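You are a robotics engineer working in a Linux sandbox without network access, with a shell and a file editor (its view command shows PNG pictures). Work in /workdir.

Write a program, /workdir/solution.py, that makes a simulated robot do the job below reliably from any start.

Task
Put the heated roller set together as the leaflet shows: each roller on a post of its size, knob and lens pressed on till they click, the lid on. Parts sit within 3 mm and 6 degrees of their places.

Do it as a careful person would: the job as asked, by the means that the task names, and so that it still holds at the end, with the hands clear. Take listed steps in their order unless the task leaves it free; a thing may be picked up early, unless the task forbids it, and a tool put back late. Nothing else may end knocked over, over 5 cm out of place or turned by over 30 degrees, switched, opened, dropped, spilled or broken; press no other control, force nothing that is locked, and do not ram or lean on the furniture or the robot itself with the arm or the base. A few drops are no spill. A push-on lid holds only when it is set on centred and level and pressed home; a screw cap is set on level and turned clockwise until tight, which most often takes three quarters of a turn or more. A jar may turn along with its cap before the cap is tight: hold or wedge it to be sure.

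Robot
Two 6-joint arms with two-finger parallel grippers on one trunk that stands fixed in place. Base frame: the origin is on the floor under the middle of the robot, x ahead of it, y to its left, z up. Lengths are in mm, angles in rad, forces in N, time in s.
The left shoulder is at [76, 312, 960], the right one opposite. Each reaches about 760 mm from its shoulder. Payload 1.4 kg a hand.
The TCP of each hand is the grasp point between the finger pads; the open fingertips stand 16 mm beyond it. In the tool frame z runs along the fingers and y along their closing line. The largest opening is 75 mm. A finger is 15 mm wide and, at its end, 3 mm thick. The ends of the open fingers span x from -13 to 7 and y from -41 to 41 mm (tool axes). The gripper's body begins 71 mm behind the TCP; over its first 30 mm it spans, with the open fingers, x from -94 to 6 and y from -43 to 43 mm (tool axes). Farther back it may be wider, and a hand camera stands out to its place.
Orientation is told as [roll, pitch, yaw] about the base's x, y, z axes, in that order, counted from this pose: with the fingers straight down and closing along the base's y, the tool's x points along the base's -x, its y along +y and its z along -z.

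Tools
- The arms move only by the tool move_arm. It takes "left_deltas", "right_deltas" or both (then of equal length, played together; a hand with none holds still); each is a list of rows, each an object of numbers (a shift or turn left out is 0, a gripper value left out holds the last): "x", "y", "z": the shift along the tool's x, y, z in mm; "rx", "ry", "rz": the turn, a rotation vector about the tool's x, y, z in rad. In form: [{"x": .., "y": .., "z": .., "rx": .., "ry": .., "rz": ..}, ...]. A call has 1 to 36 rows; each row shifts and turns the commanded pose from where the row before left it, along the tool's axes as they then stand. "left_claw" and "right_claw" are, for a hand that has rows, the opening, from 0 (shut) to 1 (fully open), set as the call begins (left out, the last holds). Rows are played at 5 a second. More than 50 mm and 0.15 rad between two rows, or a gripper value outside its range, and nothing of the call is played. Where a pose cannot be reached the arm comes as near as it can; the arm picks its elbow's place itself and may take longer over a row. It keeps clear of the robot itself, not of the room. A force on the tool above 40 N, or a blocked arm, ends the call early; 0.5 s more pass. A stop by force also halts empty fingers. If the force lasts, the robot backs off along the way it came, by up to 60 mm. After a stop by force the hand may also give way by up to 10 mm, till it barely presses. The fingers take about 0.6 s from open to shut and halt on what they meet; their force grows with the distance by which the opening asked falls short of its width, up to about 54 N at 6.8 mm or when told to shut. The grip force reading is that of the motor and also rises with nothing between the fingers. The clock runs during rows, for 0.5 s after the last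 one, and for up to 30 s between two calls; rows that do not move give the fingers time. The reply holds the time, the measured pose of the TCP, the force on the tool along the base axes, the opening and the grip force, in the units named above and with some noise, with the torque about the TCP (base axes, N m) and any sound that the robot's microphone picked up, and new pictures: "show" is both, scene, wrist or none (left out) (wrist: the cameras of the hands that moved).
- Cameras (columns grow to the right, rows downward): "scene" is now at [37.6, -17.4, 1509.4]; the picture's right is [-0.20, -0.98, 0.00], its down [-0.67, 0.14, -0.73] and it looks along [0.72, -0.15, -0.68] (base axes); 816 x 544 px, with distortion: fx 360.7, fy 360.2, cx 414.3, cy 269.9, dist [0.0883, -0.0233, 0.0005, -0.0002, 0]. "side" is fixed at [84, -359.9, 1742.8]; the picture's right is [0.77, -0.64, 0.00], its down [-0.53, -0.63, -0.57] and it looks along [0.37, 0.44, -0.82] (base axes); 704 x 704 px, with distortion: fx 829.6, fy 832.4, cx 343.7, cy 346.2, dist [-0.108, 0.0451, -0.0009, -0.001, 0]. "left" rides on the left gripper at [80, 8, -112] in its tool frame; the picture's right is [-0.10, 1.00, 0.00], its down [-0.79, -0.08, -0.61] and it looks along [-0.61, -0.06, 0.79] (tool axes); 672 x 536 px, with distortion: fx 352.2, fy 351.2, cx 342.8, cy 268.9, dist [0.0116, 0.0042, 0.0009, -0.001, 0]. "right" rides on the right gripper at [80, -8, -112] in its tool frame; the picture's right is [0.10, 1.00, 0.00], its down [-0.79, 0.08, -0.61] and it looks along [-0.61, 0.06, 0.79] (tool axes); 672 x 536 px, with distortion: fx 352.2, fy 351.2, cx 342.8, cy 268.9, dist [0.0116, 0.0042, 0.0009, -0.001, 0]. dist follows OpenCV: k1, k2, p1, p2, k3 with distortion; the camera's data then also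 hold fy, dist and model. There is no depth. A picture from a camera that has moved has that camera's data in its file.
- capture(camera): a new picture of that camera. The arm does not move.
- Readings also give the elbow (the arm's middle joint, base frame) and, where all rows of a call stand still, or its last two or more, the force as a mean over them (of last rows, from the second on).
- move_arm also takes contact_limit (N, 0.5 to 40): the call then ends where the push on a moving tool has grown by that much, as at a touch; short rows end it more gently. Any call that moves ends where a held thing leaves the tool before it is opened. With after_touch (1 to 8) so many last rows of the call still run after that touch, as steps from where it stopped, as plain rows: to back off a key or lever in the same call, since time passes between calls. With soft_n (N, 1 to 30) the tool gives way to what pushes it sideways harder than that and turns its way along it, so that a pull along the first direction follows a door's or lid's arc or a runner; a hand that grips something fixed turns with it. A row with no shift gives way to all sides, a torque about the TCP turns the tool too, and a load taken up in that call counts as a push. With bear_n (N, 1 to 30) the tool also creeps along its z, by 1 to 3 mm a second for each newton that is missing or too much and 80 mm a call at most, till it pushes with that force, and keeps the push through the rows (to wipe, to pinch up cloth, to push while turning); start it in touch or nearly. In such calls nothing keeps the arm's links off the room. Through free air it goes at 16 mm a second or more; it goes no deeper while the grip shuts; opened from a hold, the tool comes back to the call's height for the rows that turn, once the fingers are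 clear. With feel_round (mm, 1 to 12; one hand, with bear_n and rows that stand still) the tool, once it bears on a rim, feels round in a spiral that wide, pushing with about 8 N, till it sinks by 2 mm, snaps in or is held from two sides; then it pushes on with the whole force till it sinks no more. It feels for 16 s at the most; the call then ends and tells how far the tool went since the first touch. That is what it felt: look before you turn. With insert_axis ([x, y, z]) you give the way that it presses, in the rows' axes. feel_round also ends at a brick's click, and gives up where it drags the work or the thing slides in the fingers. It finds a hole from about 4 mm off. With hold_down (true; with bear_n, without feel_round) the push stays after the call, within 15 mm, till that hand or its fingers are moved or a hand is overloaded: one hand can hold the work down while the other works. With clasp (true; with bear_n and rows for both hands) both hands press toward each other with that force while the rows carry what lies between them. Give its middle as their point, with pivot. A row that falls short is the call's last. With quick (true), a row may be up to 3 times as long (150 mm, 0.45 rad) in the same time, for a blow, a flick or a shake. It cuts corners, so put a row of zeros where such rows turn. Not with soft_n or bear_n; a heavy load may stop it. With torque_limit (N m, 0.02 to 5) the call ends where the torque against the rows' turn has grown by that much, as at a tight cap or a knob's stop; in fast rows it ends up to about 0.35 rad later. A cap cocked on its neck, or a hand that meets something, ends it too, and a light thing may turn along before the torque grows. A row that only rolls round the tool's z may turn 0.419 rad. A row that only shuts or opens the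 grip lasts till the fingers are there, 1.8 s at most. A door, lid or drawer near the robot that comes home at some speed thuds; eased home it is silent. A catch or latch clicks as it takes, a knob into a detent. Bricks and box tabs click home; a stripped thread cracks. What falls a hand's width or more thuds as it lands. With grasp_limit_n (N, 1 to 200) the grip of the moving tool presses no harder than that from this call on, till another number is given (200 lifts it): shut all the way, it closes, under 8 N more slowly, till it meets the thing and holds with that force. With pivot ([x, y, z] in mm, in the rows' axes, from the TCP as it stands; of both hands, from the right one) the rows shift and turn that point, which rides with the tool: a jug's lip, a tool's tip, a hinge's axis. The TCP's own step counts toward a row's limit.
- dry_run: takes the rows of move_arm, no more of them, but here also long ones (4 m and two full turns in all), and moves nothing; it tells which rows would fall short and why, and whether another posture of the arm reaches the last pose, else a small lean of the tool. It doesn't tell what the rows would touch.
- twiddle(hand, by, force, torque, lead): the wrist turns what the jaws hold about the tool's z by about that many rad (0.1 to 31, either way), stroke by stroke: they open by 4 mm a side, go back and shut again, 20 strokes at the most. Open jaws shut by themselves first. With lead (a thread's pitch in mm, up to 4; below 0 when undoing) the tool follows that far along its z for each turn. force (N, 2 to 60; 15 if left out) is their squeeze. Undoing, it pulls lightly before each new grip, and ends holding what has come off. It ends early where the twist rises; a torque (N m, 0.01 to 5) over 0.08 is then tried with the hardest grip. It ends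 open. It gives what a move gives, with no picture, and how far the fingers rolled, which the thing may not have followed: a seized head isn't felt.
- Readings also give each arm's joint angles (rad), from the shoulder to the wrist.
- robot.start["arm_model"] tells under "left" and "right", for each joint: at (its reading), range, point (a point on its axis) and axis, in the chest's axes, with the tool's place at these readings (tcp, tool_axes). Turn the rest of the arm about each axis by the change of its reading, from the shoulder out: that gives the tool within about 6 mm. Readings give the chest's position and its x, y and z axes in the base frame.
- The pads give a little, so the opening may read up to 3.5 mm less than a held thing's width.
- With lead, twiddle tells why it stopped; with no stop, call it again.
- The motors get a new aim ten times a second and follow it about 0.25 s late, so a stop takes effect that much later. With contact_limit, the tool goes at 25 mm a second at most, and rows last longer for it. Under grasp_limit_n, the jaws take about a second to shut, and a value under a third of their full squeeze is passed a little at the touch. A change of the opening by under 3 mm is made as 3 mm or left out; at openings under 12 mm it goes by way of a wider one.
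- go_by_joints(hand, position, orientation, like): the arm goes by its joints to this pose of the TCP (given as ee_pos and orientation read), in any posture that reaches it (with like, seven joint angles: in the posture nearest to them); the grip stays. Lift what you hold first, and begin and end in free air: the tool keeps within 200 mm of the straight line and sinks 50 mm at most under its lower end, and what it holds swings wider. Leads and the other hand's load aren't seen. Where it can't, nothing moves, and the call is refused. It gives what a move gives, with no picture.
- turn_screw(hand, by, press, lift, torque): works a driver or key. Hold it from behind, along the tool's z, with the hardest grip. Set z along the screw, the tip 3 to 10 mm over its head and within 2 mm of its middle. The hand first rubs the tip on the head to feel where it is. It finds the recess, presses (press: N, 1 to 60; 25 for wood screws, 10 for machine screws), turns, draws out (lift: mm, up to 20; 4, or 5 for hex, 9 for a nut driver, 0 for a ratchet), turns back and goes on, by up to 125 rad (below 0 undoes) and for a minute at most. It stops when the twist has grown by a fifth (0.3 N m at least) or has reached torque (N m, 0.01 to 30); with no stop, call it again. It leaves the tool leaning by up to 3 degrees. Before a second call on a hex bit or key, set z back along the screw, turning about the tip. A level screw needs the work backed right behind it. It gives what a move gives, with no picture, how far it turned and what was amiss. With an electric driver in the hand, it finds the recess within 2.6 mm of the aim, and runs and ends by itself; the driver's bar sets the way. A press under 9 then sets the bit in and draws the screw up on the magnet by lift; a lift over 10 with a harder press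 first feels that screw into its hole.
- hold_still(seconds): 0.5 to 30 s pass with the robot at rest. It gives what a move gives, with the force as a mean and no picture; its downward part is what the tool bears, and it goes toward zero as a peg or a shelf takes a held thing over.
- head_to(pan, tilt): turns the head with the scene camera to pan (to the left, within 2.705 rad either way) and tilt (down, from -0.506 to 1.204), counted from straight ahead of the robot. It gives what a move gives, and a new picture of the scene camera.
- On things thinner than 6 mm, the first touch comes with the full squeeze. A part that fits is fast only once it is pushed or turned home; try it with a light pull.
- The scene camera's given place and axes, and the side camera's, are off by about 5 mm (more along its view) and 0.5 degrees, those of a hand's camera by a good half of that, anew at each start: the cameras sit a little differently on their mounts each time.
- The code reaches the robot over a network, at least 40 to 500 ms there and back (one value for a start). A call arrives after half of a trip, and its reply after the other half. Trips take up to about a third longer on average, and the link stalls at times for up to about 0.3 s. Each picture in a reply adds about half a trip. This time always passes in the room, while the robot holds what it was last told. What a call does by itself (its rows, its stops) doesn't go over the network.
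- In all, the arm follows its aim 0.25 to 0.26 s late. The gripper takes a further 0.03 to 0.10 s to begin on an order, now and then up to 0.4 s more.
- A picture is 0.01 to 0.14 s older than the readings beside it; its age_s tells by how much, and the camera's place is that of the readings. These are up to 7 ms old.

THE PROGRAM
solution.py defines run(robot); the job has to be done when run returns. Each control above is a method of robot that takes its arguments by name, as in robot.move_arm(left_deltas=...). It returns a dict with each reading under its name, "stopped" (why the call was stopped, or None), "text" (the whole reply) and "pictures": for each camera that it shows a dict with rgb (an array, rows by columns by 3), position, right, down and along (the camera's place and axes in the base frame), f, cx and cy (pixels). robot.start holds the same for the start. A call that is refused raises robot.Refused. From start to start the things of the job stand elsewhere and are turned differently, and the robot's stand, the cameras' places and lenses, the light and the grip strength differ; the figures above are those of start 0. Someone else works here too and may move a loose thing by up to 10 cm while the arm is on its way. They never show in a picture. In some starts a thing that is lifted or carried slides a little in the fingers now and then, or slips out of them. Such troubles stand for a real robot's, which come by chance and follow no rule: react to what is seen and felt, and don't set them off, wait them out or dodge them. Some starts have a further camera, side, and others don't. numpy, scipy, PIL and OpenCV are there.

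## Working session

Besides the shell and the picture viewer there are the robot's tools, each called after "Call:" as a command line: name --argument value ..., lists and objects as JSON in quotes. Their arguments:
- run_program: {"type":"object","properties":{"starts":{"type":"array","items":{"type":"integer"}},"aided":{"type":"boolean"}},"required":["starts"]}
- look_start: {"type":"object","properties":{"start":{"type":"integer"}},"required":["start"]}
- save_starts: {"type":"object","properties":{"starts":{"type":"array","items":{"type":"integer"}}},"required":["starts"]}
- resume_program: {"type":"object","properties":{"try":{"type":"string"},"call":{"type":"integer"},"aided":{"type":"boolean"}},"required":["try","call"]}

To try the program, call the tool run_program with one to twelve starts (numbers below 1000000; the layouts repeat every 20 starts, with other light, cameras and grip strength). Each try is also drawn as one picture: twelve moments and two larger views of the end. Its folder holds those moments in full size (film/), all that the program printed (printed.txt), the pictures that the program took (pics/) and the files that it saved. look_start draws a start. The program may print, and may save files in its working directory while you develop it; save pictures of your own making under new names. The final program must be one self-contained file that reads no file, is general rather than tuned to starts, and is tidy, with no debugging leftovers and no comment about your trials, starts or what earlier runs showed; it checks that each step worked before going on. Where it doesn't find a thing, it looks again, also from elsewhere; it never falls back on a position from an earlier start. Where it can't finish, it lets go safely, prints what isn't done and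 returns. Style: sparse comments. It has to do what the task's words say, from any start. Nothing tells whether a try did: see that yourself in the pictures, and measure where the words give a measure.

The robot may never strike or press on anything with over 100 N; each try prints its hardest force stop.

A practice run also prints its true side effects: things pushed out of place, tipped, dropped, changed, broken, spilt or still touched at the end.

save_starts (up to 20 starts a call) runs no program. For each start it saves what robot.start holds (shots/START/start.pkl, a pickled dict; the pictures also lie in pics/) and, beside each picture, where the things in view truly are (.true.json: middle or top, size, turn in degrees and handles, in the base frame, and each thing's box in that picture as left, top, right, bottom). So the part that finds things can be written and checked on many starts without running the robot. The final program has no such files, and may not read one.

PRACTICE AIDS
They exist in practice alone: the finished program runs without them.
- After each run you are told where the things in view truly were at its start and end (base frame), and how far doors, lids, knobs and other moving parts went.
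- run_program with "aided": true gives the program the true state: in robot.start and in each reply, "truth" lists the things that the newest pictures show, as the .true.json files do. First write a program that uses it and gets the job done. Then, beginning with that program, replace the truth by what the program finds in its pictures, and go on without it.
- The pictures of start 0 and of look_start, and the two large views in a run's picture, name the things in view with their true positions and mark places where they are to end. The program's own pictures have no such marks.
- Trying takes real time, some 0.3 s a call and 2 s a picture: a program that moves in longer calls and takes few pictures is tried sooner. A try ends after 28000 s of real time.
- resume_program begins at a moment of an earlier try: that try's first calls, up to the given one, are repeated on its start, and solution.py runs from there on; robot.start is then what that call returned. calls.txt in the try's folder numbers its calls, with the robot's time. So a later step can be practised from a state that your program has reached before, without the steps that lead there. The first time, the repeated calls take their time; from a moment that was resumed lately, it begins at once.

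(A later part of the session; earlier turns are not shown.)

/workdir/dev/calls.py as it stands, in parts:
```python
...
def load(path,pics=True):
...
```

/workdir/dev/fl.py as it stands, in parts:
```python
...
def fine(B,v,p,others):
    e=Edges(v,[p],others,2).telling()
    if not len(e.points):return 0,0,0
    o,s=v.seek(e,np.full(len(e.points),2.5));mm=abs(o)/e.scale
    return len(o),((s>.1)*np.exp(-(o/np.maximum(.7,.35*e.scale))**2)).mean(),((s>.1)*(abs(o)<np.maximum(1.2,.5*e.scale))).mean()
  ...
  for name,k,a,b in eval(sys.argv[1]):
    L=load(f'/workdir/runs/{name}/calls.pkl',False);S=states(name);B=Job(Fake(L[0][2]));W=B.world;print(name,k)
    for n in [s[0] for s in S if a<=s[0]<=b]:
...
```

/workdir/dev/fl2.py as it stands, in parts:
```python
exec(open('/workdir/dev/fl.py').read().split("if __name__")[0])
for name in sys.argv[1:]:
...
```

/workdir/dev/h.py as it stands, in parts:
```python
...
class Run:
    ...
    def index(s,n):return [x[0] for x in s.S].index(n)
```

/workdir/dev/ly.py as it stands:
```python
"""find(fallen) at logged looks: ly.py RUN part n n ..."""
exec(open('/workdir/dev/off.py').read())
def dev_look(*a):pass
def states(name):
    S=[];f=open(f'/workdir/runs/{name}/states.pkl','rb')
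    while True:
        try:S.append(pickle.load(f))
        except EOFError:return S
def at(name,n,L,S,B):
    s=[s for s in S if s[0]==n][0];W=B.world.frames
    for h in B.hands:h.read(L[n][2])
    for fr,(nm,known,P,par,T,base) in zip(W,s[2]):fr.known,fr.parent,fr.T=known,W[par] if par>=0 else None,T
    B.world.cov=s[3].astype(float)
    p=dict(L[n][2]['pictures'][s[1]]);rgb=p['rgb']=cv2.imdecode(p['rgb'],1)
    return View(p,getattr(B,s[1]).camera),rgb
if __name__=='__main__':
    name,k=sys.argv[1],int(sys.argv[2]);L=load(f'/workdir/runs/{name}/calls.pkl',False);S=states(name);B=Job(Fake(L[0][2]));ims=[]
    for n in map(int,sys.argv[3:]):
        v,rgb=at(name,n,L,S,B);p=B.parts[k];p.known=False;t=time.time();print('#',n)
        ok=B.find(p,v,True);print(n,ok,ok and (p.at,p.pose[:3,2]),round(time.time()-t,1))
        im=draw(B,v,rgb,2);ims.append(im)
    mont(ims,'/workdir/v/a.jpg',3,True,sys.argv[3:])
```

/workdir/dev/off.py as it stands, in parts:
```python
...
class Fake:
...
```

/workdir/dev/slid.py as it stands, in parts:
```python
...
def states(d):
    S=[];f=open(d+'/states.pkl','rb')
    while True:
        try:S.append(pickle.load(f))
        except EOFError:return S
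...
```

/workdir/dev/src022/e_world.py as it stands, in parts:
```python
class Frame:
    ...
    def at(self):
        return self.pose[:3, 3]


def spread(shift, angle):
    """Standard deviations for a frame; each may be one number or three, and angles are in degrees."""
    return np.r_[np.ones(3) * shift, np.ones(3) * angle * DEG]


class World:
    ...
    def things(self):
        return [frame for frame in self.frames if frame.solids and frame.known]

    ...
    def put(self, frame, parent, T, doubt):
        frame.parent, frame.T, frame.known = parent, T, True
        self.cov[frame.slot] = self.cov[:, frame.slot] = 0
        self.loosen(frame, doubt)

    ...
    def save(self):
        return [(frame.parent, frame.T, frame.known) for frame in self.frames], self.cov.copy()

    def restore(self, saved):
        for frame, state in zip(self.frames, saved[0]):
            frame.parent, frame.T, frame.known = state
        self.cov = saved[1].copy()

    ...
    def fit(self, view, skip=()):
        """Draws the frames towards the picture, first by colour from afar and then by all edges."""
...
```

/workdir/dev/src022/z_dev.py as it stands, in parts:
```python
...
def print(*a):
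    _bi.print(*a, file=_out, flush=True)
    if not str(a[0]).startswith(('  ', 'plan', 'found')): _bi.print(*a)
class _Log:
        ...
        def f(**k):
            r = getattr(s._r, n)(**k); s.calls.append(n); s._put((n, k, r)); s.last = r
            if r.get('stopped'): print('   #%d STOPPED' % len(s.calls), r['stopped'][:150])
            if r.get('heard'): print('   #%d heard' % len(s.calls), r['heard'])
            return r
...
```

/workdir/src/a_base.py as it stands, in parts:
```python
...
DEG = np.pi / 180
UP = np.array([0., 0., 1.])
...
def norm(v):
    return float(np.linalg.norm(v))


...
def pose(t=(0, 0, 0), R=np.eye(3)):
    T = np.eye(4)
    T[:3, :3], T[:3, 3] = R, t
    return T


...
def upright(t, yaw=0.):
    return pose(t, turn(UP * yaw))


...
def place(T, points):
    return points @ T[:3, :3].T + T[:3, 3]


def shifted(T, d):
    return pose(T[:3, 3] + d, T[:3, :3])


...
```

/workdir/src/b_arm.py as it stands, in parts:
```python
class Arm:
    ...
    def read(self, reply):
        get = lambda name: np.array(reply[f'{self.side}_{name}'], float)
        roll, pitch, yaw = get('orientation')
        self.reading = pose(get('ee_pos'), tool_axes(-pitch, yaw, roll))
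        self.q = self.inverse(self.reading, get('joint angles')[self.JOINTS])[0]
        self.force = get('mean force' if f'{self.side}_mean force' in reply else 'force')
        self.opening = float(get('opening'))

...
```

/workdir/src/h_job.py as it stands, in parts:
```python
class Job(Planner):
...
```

```bash
cd /workdir; sed -i '1s/.*/exec(open("\/workdir\/dev\/fl.py").read().rsplit("if __name__",1)[0])/' dev/fl2.py; cd dev; (python3 fl2.py 022_start0 022_start3 022_start8 022_start13 > /tmp/a.txt 2>&1 &); python3 fl2.py 026_start1 026_start4 026_start6 026_start11 > /tmp/b.txt 2>&1; sleep 15; cat /tmp/a.txt /tmp/b.txt | cut -c1-100
```

```text
022_start0
  278 lens up 1 hd 0 true (0, 180.0) d 170 al 0.66 0.62+0.00 0.56-0.11
  280 lens up 1 hd 0 true (0, 180.0) d 154 al 0.57 0.61+0.10 0.54-0.07
  283 lens up 1 hd -110 true (0, 179.0) d 145 al 0.46 0.51-0.12 0.48-0.08
  296 lens up 0 hd -173 true (90, 99.0) d 159 al 0.66 0.59-0.05 0.50-0.02
  299 lens up 0 hd -173 true (90, 98.0) d 143 al 0.74 0.46-0.03 0.43-0.01
  307 lens up 1 hd 0 true (90, -179.0) d 171 al 0.78 0.61-0.10 0.53+0.02
  309 lens up 1 hd 0 true (90, -179.0) d 169 al 0.75 0.27-0.06 0.16+0.08
  318 lens up -0 hd -89 true (90, -179.0) d 194 al 0.08 0.59-0.14 0.60-0.18
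  332 lens up 1 hd 148 true (0, 26.0) d 155 al 0.35 0.68-0.13 0.64-0.21
  335 lens up 1 hd 148 true (0, 26.0) d 177 al 0.73 0.80-0.16 0.71-0.16
  337 lens up 1 hd 142 true (0, 26.0) d 165 al 0.69 0.76-0.08 0.68-0.09
  340 lens up 1 hd 162 true (0, 25.0) d 151 al 0.62 0.75+0.01 0.60+0.08
  374 knob up 1 hd 0 true (0, 180.0) d 163 al 0.36 0.80-0.34 0.64-0.22
  376 knob up 1 hd 0 true (0, 180.0) d 154 al 0.25 0.57-0.06 0.55-0.21
  379 knob up 1 hd 140 true (0, 180.0) d 145 al 0.14 0.62-0.15 0.57-0.15
  390 knob up 1 hd 0 true (180, 52.0) d 166 al 0.43 0.67+0.21 0.66+0.21
  392 knob up 1 hd 0 true (180, 52.0) d 155 al 0.32 0.67+0.23 0.66+0.23
  398 knob up 1 hd -23 true (179, 53.0) d 151 al 0.20 0.54+0.15 0.50+0.18
  467 knob up 1 hd 165 true (180, 81.0) d 160 al 0.42 0.64+0.23 0.59+0.22
  471 knob up 1 hd 164 true (180, 81.0) d 173 al 0.66 0.86-0.05 0.73+0.05
  473 knob up 1 hd 162 true (180, 81.0) d 161 al 0.59 0.79+0.03 0.73+0.08
  477 knob up 1 hd 165 true (180, 82.0) d 150 al 0.51 0.76+0.01 0.72+0.06
  552 knob up 1 hd 157 true (180, 81.0) d 175 al 0.72 0.85-0.05 0.72+0.06
  556 knob up 1 hd 155 true (180, 81.0) d 168 al 0.59 0.77+0.02 0.67+0.07
  558 knob up 1 hd 155 true (180, 81.0) d 156 al 0.49 0.66+0.18 0.63+0.18
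  561 knob up 1 hd -178 true (180, 82.0) d 148 al 0.38 0.62-0.01 0.37+0.22
  628 knob up 1 hd 161 true (180, 81.0) d 170 al 0.64 0.82-0.00 0.69+0.07
  632 knob up 1 hd 156 true (180, 81.0) d 174 al 0.68 0.87-0.06 0.70+0.06
  634 knob up 1 hd 155 true (180, 81.0) d 160 al 0.58 0.76+0.04 0.71+0.07
  637 knob up 1 hd 175 true (180, 81.0) d 150 al 0.50 0.76+0.07 0.71+0.11
  703 knob up 1 hd 173 true (180, 81.0) d 177 al 0.70 0.82-0.03 0.69+0.06
  708 knob up 1 hd -162 true (180, 81.0) d 164 al 0.42 0.63+0.18 0.59+0.21
  710 knob up 1 hd -174 true (180, 81.0) d 146 al 0.28 0.49+0.06 0.42+0.12
  717 knob up 1 hd 0 true (180, 81.0) d 180 al 0.73 0.90-0.04 0.78+0.04
  719 knob up 1 hd 0 true (180, 81.0) d 162 al 0.68 0.84-0.05 0.78-0.02
  726 knob up 1 hd 157 true (180, 82.0) d 149 al 0.60 0.73+0.02 0.69+0.05
  868 knob up 1 hd 165 true (180, 83.0) d 180 al 0.76 0.83-0.04 0.72+0.04
022_start3
  403 lens up 1 hd 0 true (0, 180.0) d 177 al 0.72 0.61-0.06 0.60-0.03
  405 lens up 1 hd 0 true (0, 180.0) d 160 al 0.65 0.63+0.03 0.49+0.03
  413 lens up 1 hd 1 true (0, 180.0) d 147 al 0.55 0.46+0.02 0.46-0.05
  422 lens up 0 hd 22 true (92, 104.0) d 162 al -0.85 0.55+0.02 0.53+0.04
  424 lens up 0 hd 22 true (92, 104.0) d 151 al -0.91 0.52+0.05 0.50+0.07
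  427 lens up -0 hd 22 true (92, 109.0) d 143 al -0.96 0.55+0.02 0.58-0.01
  435 lens up -0 hd 103 true (92, -171.0) d 156 al -0.91 0.72-0.06 0.71-0.06
  437 lens up -0 hd 103 true (92, -171.0) d 187 al -0.01 0.69-0.27 0.67-0.25
  451 lens up 1 hd 158 true (0, -174.0) d 155 al 0.29 0.71-0.09 0.66-0.22
  454 lens up 1 hd 158 true (0, -176.0) d 166 al 0.59 0.00+0.00 0.00+0.00
  462 lens up 1 hd 0 true (0, -176.0) d 172 al 0.74 0.77-0.05 0.71-0.15
  464 lens up 1 hd 0 true (0, -176.0) d 163 al 0.73 0.80-0.09 0.74-0.13
  468 lens up 1 hd 170 true (0, -177.0) d 148 al 0.64 0.74+0.13 0.62+0.06
  508 knob up 1 hd 0 true (0, 180.0) d 162 al 0.45 0.82-0.31 0.81-0.32
  510 knob up 1 hd 0 true (0, 180.0) d 153 al 0.33 0.62-0.16 0.59-0.24
  513 knob up 1 hd -1 true (0, 180.0) d 146 al 0.17 0.56+0.10 0.50-0.21
  523 knob up 1 hd 0 true (0, -178.0) d 153 al 0.41 0.81-0.30 0.79-0.30
  525 knob up 1 hd 0 true (0, -178.0) d 152 al 0.34 0.67-0.25 0.66-0.23
  531 knob up 1 hd 37 true (0, -178.0) d 145 al 0.20 0.51+0.10 0.53-0.24
022_start8
  253 lens up 1 hd 0 true (0, 180.0) d 175 al 0.67 0.68-0.17 0.54-0.07
  255 lens up 1 hd 0 true (0, 180.0) d 162 al 0.60 0.65-0.03 0.61-0.15
  258 lens up 1 hd 109 true (0, 180.0) d 155 al 0.50 0.55-0.01 0.48-0.01
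  277 lens up 0 hd -100 true (90, 171.0) d 153 al 0.11 0.80-0.32 0.63-0.22
  286 lens up 1 hd -176 true (0, -50.0) d 161 al 0.28 0.68-0.22 0.58-0.24
  289 lens up 1 hd -174 true (0, -50.0) d 175 al 0.71 0.73-0.07 0.69-0.20
  291 lens up 1 hd -166 true (0, -50.0) d 160 al 0.67 0.71+0.01 0.70-0.13
  294 lens up 1 hd 78 true (4, -52.0) d 149 al 0.57 0.72+0.05 0.58+0.01
  331 knob up 1 hd 0 true (0, 180.0) d 164 al 0.44 0.78-0.28 0.71-0.23
  333 knob up 1 hd 0 true (0, 180.0) d 154 al 0.33 0.60-0.17 0.57-0.21
  337 knob up 1 hd 50 true (0, 180.0) d 153 al 0.16 0.59+0.08 0.47-0.16
  347 knob up 1 hd 0 true (0, -179.0) d 158 al 0.39 0.87-0.32 0.83-0.29
  349 knob up 1 hd 0 true (0, -179.0) d 150 al 0.28 0.67-0.23 0.67-0.27
  353 knob up 1 hd -5 true (1, -179.0) d 145 al 0.07 0.90-0.14 0.90-0.16
022_start13
  260 lens up 1 hd 0 true (0, 180.0) d 178 al 0.71 0.64-0.11 0.62-0.16
  262 lens up 1 hd 0 true (0, 180.0) d 161 al 0.65 0.66+0.03 0.52+0.06
  265 lens up 1 hd 166 true (0, 179.0) d 147 al 0.55 0.61+0.16 0.50-0.01
  275 lens up 1 hd 0 true (0, -180.0) d 171 al 0.63 0.69-0.18 0.61-0.05
  277 lens up 1 hd 0 true (0, -180.0) d 158 al 0.55 0.66+0.03 0.62-0.09
  280 lens up 1 hd -106 true (0, -179.0) d 149 al 0.44 0.59-0.01 0.48-0.02
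  288 lens up 1 hd 120 true (0, -164.0) d 169 al 0.62 0.69-0.13 0.61-0.08
  291 lens up 1 hd 142 true (0, -164.0) d 169 al 0.61 0.77-0.08 0.66-0.22
  293 lens up 1 hd 153 true (0, -164.0) d 157 al 0.56 0.78-0.21 0.67-0.25
  299 lens up 1 hd 15 true (1, -164.0) d 148 al 0.44 0.66+0.07 0.56-0.04
  328 knob up 1 hd 0 true (0, 180.0) d 162 al 0.43 0.68-0.21 0.61-0.16
  330 knob up 1 hd 0 true (0, 180.0) d 149 al 0.34 0.56-0.13 0.53-0.19
  333 knob up 1 hd -35 true (0, -180.0) d 147 al 0.17 0.61+0.08 0.51-0.27
  343 knob up 1 hd -135 true (0, 174.0) d 155 al 0.40 0.76-0.25 0.74-0.26
  348 knob up 1 hd -158 true (0, 174.0) d 159 al 0.37 0.91-0.36 0.91-0.38
  350 knob up 1 hd 174 true (0, 174.0) d 148 al 0.28 0.91-0.37 0.91-0.37
  352 knob up 1 hd 90 true (0, 174.0) d 151 al 0.22 0.81-0.29 0.81-0.35
  355 knob up 1 hd -56 true (1, 174.0) d 145 al 0.13 0.54-0.11 0.54-0.10
026_start1
  298 lens up 1 hd 0 true (0, 180.0) d 179 al 0.68 0.65-0.08 0.58-0.04
  300 lens up 1 hd 0 true (0, 180.0) d 163 al 0.59 0.64+0.03 0.55-0.03
  303 lens up 1 hd 157 true (0, 180.0) d 152 al 0.50 0.59+0.06 0.51-0.09
  318 lens up 0 hd -49 true (90, -145.0) d 165 al -0.83 0.58+0.01 0.57+0.06
  322 lens up 0 hd -49 true (90, -141.0) d 149 al -0.89 0.48+0.13 0.50+0.08
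  331 lens up -0 hd 102 true (90, 10.0) d 168 al -0.80 0.57+0.00 0.57-0.03
  352 lens up 1 hd 146 true (180, -15.0) d 165 al 0.33 0.53+0.19 0.53+0.04
  355 lens up 1 hd 134 true (180, -15.0) d 173 al 0.74 0.71+0.14 0.68-0.02
  357 lens up 1 hd 125 true (180, -15.0) d 161 al 0.70 0.64+0.19 0.60+0.02
  360 lens up 1 hd -178 true (180, -15.0) d 148 al 0.62 0.55+0.17 0.52+0.12
  562 knob up 1 hd 0 true (0, 180.0) d 156 al 0.37 0.78-0.29 0.76-0.28
  564 knob up 1 hd 0 true (0, 180.0) d 149 al 0.29 0.66-0.25 0.64-0.23
  567 knob up 1 hd -15 true (0, 180.0) d 146 al 0.09 0.81-0.05 0.74-0.08
  578 knob up 1 hd 0 true (180, 27.0) d 160 al 0.44 0.63+0.21 0.61+0.22
  580 knob up 1 hd 0 true (180, 27.0) d 153 al 0.39 0.65+0.19 0.66+0.17
  583 knob up 1 hd -168 true (180, 27.0) d 144 al 0.23 0.54+0.05 0.37+0.21
  646 knob up 1 hd 141 true (180, 65.0) d 168 al 0.58 0.65+0.06 0.55+0.11
  654 knob up 1 hd 0 true (180, 65.0) d 175 al 0.66 0.78-0.01 0.68+0.07
  656 knob up 1 hd 0 true (180, 65.0) d 158 al 0.59 0.72+0.05 0.67+0.07
  659 knob up 1 hd 99 true (180, 64.0) d 145 al 0.50 0.71+0.10 0.70+0.08
  740 knob up 1 hd 160 true (180, 65.0) d 177 al 0.73 0.83-0.03 0.69+0.08
  744 knob up 1 hd 159 true (180, 65.0) d 164 al 0.58 0.68+0.06 0.61+0.12
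  746 knob up 1 hd 165 true (180, 65.0) d 154 al 0.49 0.66+0.11 0.63+0.10
  752 knob up 1 hd 155 true (180, 65.0) d 145 al 0.38 0.51+0.21 0.53+0.18
  848 knob up 1 hd -140 true (180, 65.0) d 168 al 0.65 0.75-0.01 0.59+0.09
  856 knob up 1 hd 0 true (180, 65.0) d 179 al 0.73 0.75-0.03 0.64+0.04
  858 knob up 1 hd 0 true (180, 65.0) d 159 al 0.70 0.73-0.03 0.67-0.00
  862 knob up 1 hd 177 true (180, 65.0) d 146 al 0.61 0.71+0.06 0.71+0.07
  988 knob up 1 hd 56 true (180, 66.0) d 172 al 0.83 0.75-0.02 0.74-0.02
  992 knob up 1 hd 95 true (180, 66.0) d 168 al 0.69 0.77-0.02 0.65+0.04
  994 knob up 1 hd 114 true (180, 66.0) d 155 al 0.59 0.71+0.04 0.67+0.06
  998 knob up 1 hd -168 true (179, 66.0) d 145 al 0.49 0.69+0.05 0.65+0.06
  1085 knob up 1 hd 153 true (180, 66.0) d 172 al 0.70 0.79-0.03 0.65+0.07
  1093 knob up 1 hd 0 true (180, 66.0) d 171 al 0.55 0.66+0.08 0.60+0.12
  1095 knob up 1 hd 0 true (180, 66.0) d 154 al 0.50 0.64+0.14 0.62+0.13
  1100 knob up 1 hd 158 true (178, 66.0) d 143 al 0.37 0.65+0.13 0.65+0.09
  1175 knob up 1 hd 164 true (180, 67.0) d 166 al 0.63 0.72-0.00 0.62+0.07
026_start4
  345 lens up 1 hd 0 true (0, 180.0) d 175 al 0.73 0.64-0.18 0.61-0.17
  347 lens up 1 hd 0 true (0, 180.0) d 159 al 0.66 0.62-0.12 0.52+0.05
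  350 lens up 1 hd -177 true (0, 180.0) d 149 al 0.57 0.48+0.11 0.46-0.09
  369 lens up 0 hd -35 true (90, -161.0) d 154 al -0.84 0.69-0.01 0.73-0.08
  371 lens up 0 hd -35 true (90, -161.0) d 149 al -0.90 0.79-0.15 0.77-0.11
  373 lens up 0 hd -35 true (90, -161.0) d 156 al -0.92 0.81-0.04 0.82-0.32
  373 knob up 1 hd 0 true (0, 180.0) d 134 al 0.42 0.86-0.25 0.83-0.24
  376 lens up 0 hd -35 true (86, -107.0) d 148 al -0.96 0.00+0.00 0.00+0.00
  376 knob up 1 hd 0 true (0, -165.0) d 125 al 0.32 0.72-0.48 0.84-0.59
  385 lens up -0 hd 67 true (90, -18.0) d 166 al -0.91 0.50+0.02 0.40+0.03
  388 lens up -0 hd 68 true (90, -18.0) d 194 al -0.03 0.67-0.22 0.68-0.25
  407 lens up 1 hd 158 true (0, -16.0) d 164 al 0.34 0.58+0.00 0.56-0.20
  409 lens up 1 hd 151 true (0, -16.0) d 184 al 0.75 0.68+0.05 0.71-0.06
  411 lens up 1 hd -151 true (0, -16.0) d 164 al 0.70 0.67+0.06 0.66+0.04
  416 lens up 1 hd 179 true (0, -16.0) d 153 al 0.63 0.68+0.14 0.66-0.02
  457 knob up 1 hd 0 true (0, -165.0) d 161 al 0.54 0.85-0.25 0.84-0.32
  459 knob up 1 hd 0 true (0, -165.0) d 152 al 0.40 0.76-0.24 0.72-0.22
  462 knob up 1 hd 90 true (0, -165.0) d 146 al 0.25 0.49-0.06 0.51-0.22
  472 knob up 1 hd 0 true (0, -167.0) d 163 al 0.44 0.85-0.26 0.83-0.28
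  474 knob up 1 hd 0 true (0, -167.0) d 156 al 0.36 0.87-0.30 0.86-0.31
  480 knob up 1 hd 55 true (1, -167.0) d 150 al 0.26 0.51-0.10 0.50-0.22
026_start6
  319 lens up 1 hd 0 true (0, 180.0) d 177 al 0.69 0.59-0.05 0.57-0.04
  321 lens up 1 hd 0 true (0, 180.0) d 165 al 0.61 0.61+0.05 0.60-0.06
  324 lens up 1 hd 103 true (1, 179.0) d 155 al 0.51 0.47+0.04 0.46-0.03
  341 lens up -0 hd 127 true (92, 44.0) d 172 al 0.10 0.42+0.06 0.28+0.22
  341 knob up 1 hd 0 true (0, 179.0) d 169 al 1.00 0.55-0.17 0.49-0.15
  361 lens up 0 hd -53 true (92, 44.0) d 159 al -0.83 0.49-0.02 0.48-0.07
  364 lens up 0 hd -52 true (92, 44.0) d 153 al -0.88 0.00+0.00 0.00+0.00
  372 lens up -0 hd -79 true (92, 18.0) d 177 al -0.82 0.71-0.03 0.69-0.03
  388 lens up 1 hd -142 true (0, 64.0) d 159 al 0.20 0.65-0.21 0.63-0.31
  391 lens up 1 hd -139 true (0, 64.0) d 183 al 0.76 0.71+0.01 0.67+0.01
  393 lens up 1 hd -150 true (0, 64.0) d 160 al 0.70 0.69-0.03 0.70-0.08
  396 lens up 1 hd 93 true (1, 64.0) d 148 al 0.62 0.68+0.08 0.58+0.02
  430 knob up 1 hd 0 true (0, 177.0) d 177 al 0.52 0.84-0.25 0.81-0.33
  432 knob up 1 hd 0 true (0, 177.0) d 158 al 0.39 0.67-0.25 0.63-0.23
  436 knob up 1 hd -135 true (0, 177.0) d 155 al 0.25 0.50-0.04 0.49-0.21
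  446 knob up 1 hd 0 true (90, 107.0) d 164 al 0.46 0.36+0.00 0.18-0.01
  457 knob up 1 hd 0 true (90, 107.0) d 155 al 0.27 0.30-0.06 0.28-0.11
  460 knob up 1 hd -23 true (90, 111.0) d 153 al 0.11 0.22+0.02 0.28-0.07
  548 knob up 1 hd -94 true (90, 107.0) d 163 al 0.43 0.24+0.05 0.21+0.07
  556 knob up 1 hd -144 true (90, 107.0) d 159 al 0.38 0.37-0.02 0.29+0.01
  559 knob up 1 hd -97 true (90, 107.0) d 153 al 0.26 0.22+0.04 0.24-0.05
  648 knob up 1 hd -105 true (87, 115.0) d 167 al 0.58 0.41-0.05 0.41-0.08
  658 knob up 1 hd 0 true (87, 115.0) d 156 al 0.42 0.33-0.04 0.33-0.05
  660 knob up 1 hd 0 true (87, 115.0) d 153 al 0.24 0.38-0.14 0.31-0.01
  665 knob up 1 hd 101 true (90, 103.0) d 152 al 0.11 0.16-0.01 0.31-0.13
  762 knob up 1 hd -160 true (90, 107.0) d 160 al 0.47 0.34-0.05 0.31-0.03
  767 knob up 1 hd 162 true (90, 107.0) d 154 al 0.36 0.45-0.07 0.45-0.13
  769 knob up 1 hd 155 true (90, 107.0) d 150 al 0.25 0.45-0.06 0.36-0.05
  782 knob up -0 hd 43 true (90, 134.0) d 186 al -0.60 0.61+0.15 0.57+0.20
  784 knob up -0 hd 43 true (90, 134.0) d 172 al -0.65 0.54+0.16 0.53+0.18
  790 knob up 0 hd 42 true (90, 134.0) d 151 al -0.74 0.52+0.20 0.51+0.19
  799 knob up -0 hd -79 true (90, 12.0) d 172 al -0.67 0.63+0.16 0.62+0.16
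026_start11
  358 lens up 1 hd 0 true (0, 180.0) d 183 al 0.69 0.59-0.01 0.56-0.03
  360 lens up 1 hd 0 true (0, 180.0) d 168 al 0.61 0.59+0.03 0.58-0.01
  365 lens up 1 hd 131 true (0, 180.0) d 156 al 0.50 0.53-0.12 0.52-0.12
  408 knob up 1 hd 0 true (0, -178.0) d 171 al 0.37 0.64-0.22 0.62-0.26
  410 knob up 1 hd 0 true (0, -178.0) d 158 al 0.32 0.62-0.18 0.59-0.26
  414 knob up 1 hd -48 true (0, -178.0) d 154 al 0.17 0.53+0.14 0.50-0.24
  424 knob up 1 hd 0 true (0, -179.0) d 160 al 0.46 0.84-0.26 0.81-0.28
  426 knob up 1 hd 0 true (0, -179.0) d 154 al 0.32 0.87-0.33 0.86-0.32
  429 knob up 1 hd 52 true (0, -179.0) d 148 al 0.20 0.47+0.09 0.44-0.16
```

```bash
cd /workdir; cat > dev/fl3.py <<'E'
exec(open("/workdir/dev/fl.py").read().rsplit("if __name__",1)[0])
rest=lambda T:spread((.5,4,4),(8,0,0)) if abs(T[2,2])<.5 else spread((4,4,.5),0)
for name in sys.argv[1:]:
    L=load(f'/workdir/runs/{name}/calls.pkl',False);S=states(name);B=Job(Fake(L[0][2]));W=B.world;print(name)
    F=W.frames;cnt={}
    for s in S:
        n=s[0]
        for k in (7,8):
            p=B.parts[k];st=s[2][F.index(p)]
            if not st[1] or st[3]!=F.index(B.table) or s[1]=='scene':continue
            tool=s[2][F.index(getattr(B,s[1]).tool)][2];c=place(st[2],UP*p.height/2)
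            if not 22<tool[2,3]-c[2]<70 or norm(tool[:2,3]-c[:2])>18:continue
            t=[x for x in L[n][2]['truth'] if p.name in x['name']]
            key=k,t and round(t[0]['tilt']/90),round(st[2][2,2]);cnt[str(key)]=cnt.get(str(key),0)+1
            if cnt[str(key)]>4:continue
            v,rgb=at(name,n,L,S,B)
            others=[t for t in W.things() if t is not p];sv=W.save();T0=p.T;res=[]
            foot=place(T0,UP*p.height/2)*(1,1,0);flip=pose(UP*p.height,np.diag([1,-1,-1]))
            for T in [T0]+[shifted(a,foot) for a in [np.eye(4),flip]+[upright((0,0,0),y*DEG)@p.on_side for y in range(0,360,20)]]:
                W.put(p,p.parent,T,rest(T));W.fit(v,others);f=fine(B,v,p,others);res.append((f[1],f[0],np.arctan2(p.pose[1,2],p.pose[0,2])/DEG));W.restore(sv)
            b=max(res[3:]);opp=max([r for r in res[3:] if abs((r[2]-b[2]+180)%360-180)>40])
            print(' ',n,p.name,'up %.0f'%p.pose[2,2],'hd %d'%(np.arctan2(p.pose[1,2],p.pose[0,2])/DEG) if abs(p.pose[2,2])<.5 else '','true',t and (t[0]['tilt'],(t[0]['yaw']-90+180)%360-180 if t[0]['tilt']//10 in (8,9) else ''),'| cur %.2f st %.2f ud %.2f ly %.2f@%d  next %.2f@%d'%(res[0][0],res[1][0],res[2][0],b[0],b[2],opp[0],opp[2]),flush=True)
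E
cd dev; (python3 fl3.py 022_start0 022_start3 022_start8 > /tmp/a.txt 2>&1 &); python3 fl3.py 026_start1 026_start4 026_start6 > /tmp/b.txt 2>&1; sleep 10; cat /tmp/a.txt /tmp/b.txt | cut -c1-110
```

```text
022_start0
  278 lens up 1  true (0, '') | cur 0.56 st 0.61 ud 0.46 ly 0.59@-159  next 0.52@11
  280 lens up 1  true (0, '') | cur 0.54 st 0.58 ud 0.47 ly 0.46@24  next 0.46@-166
  294 lens up 0 hd -173 true (90, 9.0) | cur 0.54 st 0.60 ud 0.58 ly 0.65@12  next 0.55@-165
  296 lens up 0 hd -173 true (90, 9.0) | cur 0.54 st 0.53 ud 0.57 ly 0.56@6  next 0.54@-175
  307 lens up 1  true (90, 91.0) | cur 0.55 st 0.50 ud 0.54 ly 0.74@-84  next 0.69@96
  309 lens up 1  true (90, 91.0) | cur 0.15 st 0.17 ud 0.23 ly 0.73@-89  next 0.45@88
  318 lens up -0 hd -89 true (90, 91.0) | cur 0.58 st 0.58 ud 0.61 ly 0.61@-88  next 0.44@90
  320 lens up -0 hd -89 true (90, 91.0) | cur 0.58 st 0.48 ud 0.61 ly 0.59@-89  next 0.41@89
  332 lens up 1  true (0, '') | cur 0.64 st 0.61 ud 0.43 ly 0.50@43  next 0.46@-136
  335 lens up 1  true (0, '') | cur 0.71 st 0.73 ud 0.57 ly 0.60@-45  next 0.58@138
  374 knob up 1  true (0, '') | cur 0.64 st 0.65 ud 0.44 ly 0.42@128  next 0.35@-51
  376 knob up 1  true (0, '') | cur 0.55 st 0.57 ud 0.34 ly 0.32@128  next 0.32@-155
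  390 knob up 1  true (180, '') | cur 0.66 st 0.61 ud 0.84 ly 0.38@57  next 0.37@-122
  392 knob up 1  true (180, '') | cur 0.66 st 0.65 ud 0.88 ly 0.39@-158  next 0.39@59
  467 knob up 1  true (180, '') | cur 0.59 st 0.53 ud 0.75 ly 0.41@153  next 0.39@-91
  471 knob up 1  true (180, '') | cur 0.72 st 0.65 ud 0.75 ly 0.49@167  next 0.43@-12
022_start3
  403 lens up 1  true (0, '') | cur 0.60 st 0.59 ud 0.57 ly 0.55@-157  next 0.53@27
  405 lens up 1  true (0, '') | cur 0.49 st 0.49 ud 0.51 ly 0.67@-158  next 0.58@22
  422 lens up 0 hd 22 true (92, 14.0) | cur 0.53 st 0.22 ud 0.33 ly 0.59@-159  next 0.51@20
  424 lens up 0 hd 22 true (92, 14.0) | cur 0.50 st 0.16 ud 0.33 ly 0.55@-159  next 0.51@20
  435 lens up -0 hd 103 true (92, 99.0) | cur 0.71 st 0.28 ud 0.40 ly 0.59@105  next 0.58@-73
  437 lens up -0 hd 103 true (92, 99.0) | cur 0.69 st 0.59 ud 0.62 ly 0.67@103  next 0.42@-167
  451 lens up 1  true (0, '') | cur 0.65 st 0.66 ud 0.42 ly 0.48@28  next 0.46@-151
  454 lens up 1  true (0, '') | cur 0.00 st 0.00 ud 0.00 ly 0.00@118  next 0.00@-1
  508 knob up 1  true (0, '') | cur 0.81 st 0.82 ud 0.49 ly 0.43@-159  next 0.34@20
  510 knob up 1  true (0, '') | cur 0.59 st 0.59 ud 0.37 ly 0.38@-160  next 0.33@19
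  523 knob up 1  true (0, '') | cur 0.85 st 0.83 ud 0.53 ly 0.42@139  next 0.34@-40
  525 knob up 1  true (0, '') | cur 0.73 st 0.73 ud 0.44 ly 0.40@136  next 0.36@-154
022_start8
  253 lens up 1  true (0, '') | cur 0.54 st 0.56 ud 0.48 ly 0.60@-158  next 0.56@23
  255 lens up 1  true (0, '') | cur 0.61 st 0.61 ud 0.46 ly 0.51@-161  next 0.51@19
  272 lens up -0 hd -100 true (90, 81.0) | cur 0.53 st 0.64 ud 0.64 ly 0.56@-96  next 0.37@86
  286 lens up 1  true (0, '') | cur 0.57 st 0.52 ud 0.32 ly 0.55@41  next 0.46@-138
  289 lens up 1  true (0, '') | cur 0.69 st 0.71 ud 0.50 ly 0.65@151  next 0.61@-36
  331 knob up 1  true (0, '') | cur 0.71 st 0.74 ud 0.49 ly 0.43@-160  next 0.35@19
  333 knob up 1  true (0, '') | cur 0.57 st 0.58 ud 0.37 ly 0.38@-154  next 0.33@92
  347 knob up 1  true (0, '') | cur 0.83 st 0.75 ud 0.53 ly 0.41@130  next 0.35@-42
  349 knob up 1  true (0, '') | cur 0.64 st 0.58 ud 0.35 ly 0.39@136  next 0.37@-156
026_start1
  298 lens up 1  true (0, '') | cur 0.58 st 0.56 ud 0.53 ly 0.61@-162  next 0.57@20
  300 lens up 1  true (0, '') | cur 0.55 st 0.53 ud 0.52 ly 0.50@20  next 0.46@-161
  318 lens up 0 hd -49 true (90, 125.0) | cur 0.55 st 0.34 ud 0.47 ly 0.65@133  next 0.57@-47
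  331 lens up -0 hd 102 true (90, -80.0) | cur 0.57 st 0.40 ud 0.37 ly 0.57@104  next 0.56@-81
  335 lens up 0 hd 103 true (90, -80.0) | cur 0.37 st 0.26 ud 0.43 ly 0.69@-78  next 0.43@-167
  352 lens up 1  true (180, '') | cur 0.52 st 0.52 ud 0.58 ly 0.63@-135  next 0.63@45
  355 lens up 1  true (180, '') | cur 0.68 st 0.70 ud 0.66 ly 0.59@-27  next 0.56@141
  357 lens up 1  true (180, '') | cur 0.60 st 0.61 ud 0.65 ly 0.65@154  next 0.57@-36
  562 knob up 1  true (0, '') | cur 0.76 st 0.76 ud 0.47 ly 0.39@138  next 0.34@-48
  564 knob up 1  true (0, '') | cur 0.64 st 0.66 ud 0.42 ly 0.33@-149  next 0.33@140
  578 knob up 1  true (180, '') | cur 0.61 st 0.59 ud 0.83 ly 0.40@124  next 0.39@59
  580 knob up 1  true (180, '') | cur 0.66 st 0.64 ud 0.84 ly 0.39@63  next 0.37@128
  646 knob up 1  true (180, '') | cur 0.55 st 0.51 ud 0.62 ly 0.46@177  next 0.37@-2
  654 knob up 1  true (180, '') | cur 0.68 st 0.63 ud 0.72 ly 0.53@177  next 0.43@-2
026_start4
  345 lens up 1  true (0, '') | cur 0.61 st 0.62 ud 0.48 ly 0.55@-152  next 0.51@28
  347 lens up 1  true (0, '') | cur 0.52 st 0.56 ud 0.55 ly 0.61@-166  next 0.56@10
  369 lens up 0 hd -35 true (90, 109.0) | cur 0.73 st 0.41 ud 0.17 ly 0.93@-73  next 0.68@137
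  371 lens up 0 hd -35 true (90, 109.0) | cur 0.82 st 0.66 ud 0.04 ly 0.78@-24  next 0.75@156
  373 lens up 0 hd -35 true (90, 109.0) | cur 0.66 st 0.12 ud 0.07 ly 0.78@97  next 0.73@-62
  373 knob up 1  true (0, '') | cur 0.83 st 0.84 ud 0.59 ly 0.44@146  next 0.43@-134
  385 lens up -0 hd 67 true (90, -108.0) | cur 0.41 st 0.27 ud 0.40 ly 0.52@-105  next 0.50@72
  407 lens up 1  true (0, '') | cur 0.58 st 0.61 ud 0.36 ly 0.43@170  next 0.43@-9
  409 lens up 1  true (0, '') | cur 0.69 st 0.69 ud 0.72 ly 0.63@-7  next 0.61@164
  457 knob up 1  true (0, '') | cur 0.84 st 0.83 ud 0.53 ly 0.43@-146  next 0.38@33
  459 knob up 1  true (0, '') | cur 0.73 st 0.74 ud 0.52 ly 0.41@-161  next 0.36@18
  472 knob up 1  true (0, '') | cur 0.83 st 0.84 ud 0.55 ly 0.36@136  next 0.32@-154
026_start6
  319 lens up 1  true (0, '') | cur 0.57 st 0.55 ud 0.53 ly 0.59@-161  next 0.56@10
  321 lens up 1  true (0, '') | cur 0.60 st 0.56 ud 0.54 ly 0.48@18  next 0.46@-168
  341 lens up -0 hd 127 true (92, -46.0) | cur 0.46 st 0.43 ud 0.39 ly 0.54@-47  next 0.43@36
  341 knob up 1  true (0, '') | cur 0.52 st 0.51 ud 0.43 ly 0.36@-42  next 0.34@134
  361 lens up 0 hd -53 true (92, -46.0) | cur 0.48 st 0.27 ud 0.04 ly 0.54@138  next 0.53@-42
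  372 lens up -0 hd -79 true (92, -72.0) | cur 0.68 st 0.45 ud 0.53 ly 0.59@105  next 0.57@-83
  376 lens up -0 hd -78 true (92, -72.0) | cur 0.59 st 0.48 ud 0.49 ly 0.63@-75  next 0.42@100
  388 lens up 1  true (0, '') | cur 0.64 st 0.60 ud 0.36 ly 0.57@-140  next 0.57@40
  391 lens up 1  true (0, '') | cur 0.67 st 0.67 ud 0.69 ly 0.62@-25  next 0.53@153
  430 knob up 1  true (0, '') | cur 0.81 st 0.80 ud 0.47 ly 0.40@-160  next 0.39@132
  432 knob up 1  true (0, '') | cur 0.63 st 0.64 ud 0.41 ly 0.44@-163  next 0.35@17
  446 knob up 1  true (90, 17.0) | cur 0.18 st 0.19 ud 0.16 ly 0.73@-166  next 0.46@6
  457 knob up 1  true (90, 17.0) | cur 0.29 st 0.25 ud 0.25 ly 0.58@-159  next 0.48@16
  548 knob up 1  true (90, 17.0) | cur 0.21 st 0.21 ud 0.28 ly 0.64@-162  next 0.52@18
  556 knob up 1  true (90, 17.0) | cur 0.29 st 0.30 ud 0.31 ly 0.54@-163  next 0.42@16
  782 knob up -0 hd 43 true (90, 44.0) | cur 0.58 st 0.57 ud 0.47 ly 0.78@-137  next 0.55@41
  784 knob up -0 hd 43 true (90, 44.0) | cur 0.52 st 0.51 ud 0.50 ly 0.72@-136  next 0.53@43
  799 knob up -0 hd -79 true (90, -78.0) | cur 0.62 st 0.54 ud 0.41 ly 0.72@100  next 0.56@-79
```

```bash
cd /workdir; sed -e 's/res.append((f\[1\],/res.append((f[1]*f[0]\/50,/' -e 's/not 22<tool/not 36<tool/' -e 's/>4:continue/>3:continue/' dev/fl3.py > dev/fl4.py; cd dev; (python3 fl4.py 022_start0 022_start3 022_start8 > /tmp/a.txt 2>&1 &); python3 fl4.py 026_start1 026_start4 026_start6 > /tmp/b.txt 2>&1; sleep 5; cat /tmp/a.txt /tmp/b.txt | cut -c1-110 | grep -v 'knob up 1  true (0'
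```

```text
022_start0
  278 lens up 1  true (0, '') | cur 0.87 st 0.93 ud 0.75 ly 0.94@-159  next 0.77@11
  280 lens up 1  true (0, '') | cur 0.91 st 0.98 ud 0.82 ly 0.75@-166  next 0.74@24
  294 lens up 0 hd -173 true (90, 9.0) | cur 0.83 st 0.96 ud 0.89 ly 1.00@12  next 0.85@-165
  307 lens up 1  true (90, 91.0) | cur 0.75 st 0.79 ud 0.82 ly 1.12@-84  next 1.05@96
  309 lens up 1  true (90, 91.0) | cur 0.25 st 0.27 ud 0.36 ly 1.08@-89  next 0.68@88
  318 lens up -0 hd -89 true (90, 91.0) | cur 0.77 st 0.75 ud 0.79 ly 0.77@-87  next 0.56@90
  332 lens up 1  true (0, '') | cur 1.09 st 1.04 ud 0.74 ly 0.82@43  next 0.78@-136
  390 knob up 1  true (180, '') | cur 1.59 st 1.46 ud 2.56 ly 1.17@-122  next 1.06@16
  467 knob up 1  true (180, '') | cur 1.46 st 1.32 ud 2.38 ly 1.22@-91  next 1.06@163
  471 knob up 1  true (180, '') | cur 1.70 st 1.50 ud 2.15 ly 1.25@-12  next 1.19@167
022_start3
  403 lens up 1  true (0, '') | cur 0.89 st 0.88 ud 0.83 ly 0.82@-157  next 0.80@27
  422 lens up 0 hd 22 true (92, 14.0) | cur 0.84 st 0.36 ud 0.56 ly 0.95@-159  next 0.80@22
  435 lens up -0 hd 103 true (92, 99.0) | cur 1.17 st 0.46 ud 0.71 ly 0.98@105  next 0.98@-73
  437 lens up -0 hd 103 true (92, 99.0) | cur 0.93 st 0.72 ud 0.78 ly 0.89@103  next 0.57@-167
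  451 lens up 1  true (0, '') | cur 1.10 st 1.11 ud 0.76 ly 0.77@-151  next 0.76@28
  454 lens up 1  true (0, '') | cur 0.00 st 0.00 ud 0.00 ly 0.00@118  next 0.00@-1
022_start8
  253 lens up 1  true (0, '') | cur 0.83 st 0.86 ud 0.75 ly 0.92@-158  next 0.81@23
  286 lens up 1  true (0, '') | cur 0.91 st 0.84 ud 0.51 ly 0.82@41  next 0.75@-140
  289 lens up 1  true (0, '') | cur 1.05 st 1.09 ud 0.74 ly 0.98@151  next 0.93@-36
026_start1
  298 lens up 1  true (0, '') | cur 0.86 st 0.83 ud 0.82 ly 0.90@-162  next 0.80@20
  300 lens up 1  true (0, '') | cur 0.87 st 0.86 ud 0.86 ly 0.77@20  next 0.71@-161
  331 lens up -0 hd 102 true (90, -80.0) | cur 0.86 st 0.64 ud 0.61 ly 0.88@102  next 0.86@-73
  352 lens up 1  true (180, '') | cur 0.81 st 0.83 ud 0.95 ly 1.00@-135  next 0.97@45
  355 lens up 1  true (180, '') | cur 1.06 st 1.09 ud 0.99 ly 0.89@-27  next 0.85@141
  578 knob up 1  true (180, '') | cur 1.53 st 1.46 ud 2.64 ly 1.06@-55  next 1.02@124
  646 knob up 1  true (180, '') | cur 1.33 st 1.24 ud 1.89 ly 1.13@-2  next 1.12@177
  654 knob up 1  true (180, '') | cur 1.57 st 1.45 ud 2.04 ly 1.28@177  next 1.25@-2
026_start4
  345 lens up 1  true (0, '') | cur 0.95 st 0.96 ud 0.71 ly 0.83@-152  next 0.78@28
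  369 lens up 0 hd -35 true (90, 109.0) | cur 0.56 st 0.42 ud 0.20 ly 0.72@-73  next 0.48@138
  385 lens up -0 hd 67 true (90, -108.0) | cur 0.63 st 0.43 ud 0.65 ly 0.86@-106  next 0.79@73
  388 lens up -0 hd 68 true (90, -108.0) | cur 0.86 st 0.63 ud 0.57 ly 0.84@71  next 0.53@-114
  407 lens up 1  true (0, '') | cur 0.89 st 0.89 ud 0.57 ly 0.69@170  next 0.66@-13
  409 lens up 1  true (0, '') | cur 1.05 st 1.04 ud 1.03 ly 0.90@-7  next 0.88@164
026_start6
  319 lens up 1  true (0, '') | cur 0.85 st 0.83 ud 0.83 ly 0.88@-161  next 0.79@10
  321 lens up 1  true (0, '') | cur 0.95 st 0.89 ud 0.89 ly 0.72@18  next 0.71@-168
  372 lens up -0 hd -79 true (92, -72.0) | cur 0.98 st 0.70 ud 0.84 ly 0.96@105  next 0.84@-83
  388 lens up 1  true (0, '') | cur 1.01 st 0.95 ud 0.62 ly 0.90@-140  next 0.86@40
  446 knob up 1  true (90, 17.0) | cur 0.42 st 0.45 ud 0.49 ly 1.82@-166  next 1.44@5
  548 knob up 1  true (90, 17.0) | cur 0.50 st 0.53 ud 0.86 ly 1.58@-162  next 1.58@18
  648 knob up 1  true (87, 25.0) | cur 0.97 st 1.01 ud 1.04 ly 1.80@13  next 1.75@-166
  782 knob up -0 hd 43 true (90, 44.0) | cur 1.55 st 1.18 ud 1.22 ly 1.68@-138  next 1.51@41
  784 knob up -0 hd 43 true (90, 44.0) | cur 1.49 st 1.19 ud 1.40 ly 1.70@-136  next 1.52@43
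  799 knob up -0 hd -79 true (90, -78.0) | cur 1.79 st 1.29 ud 1.17 ly 1.71@100  next 1.63@-79
```

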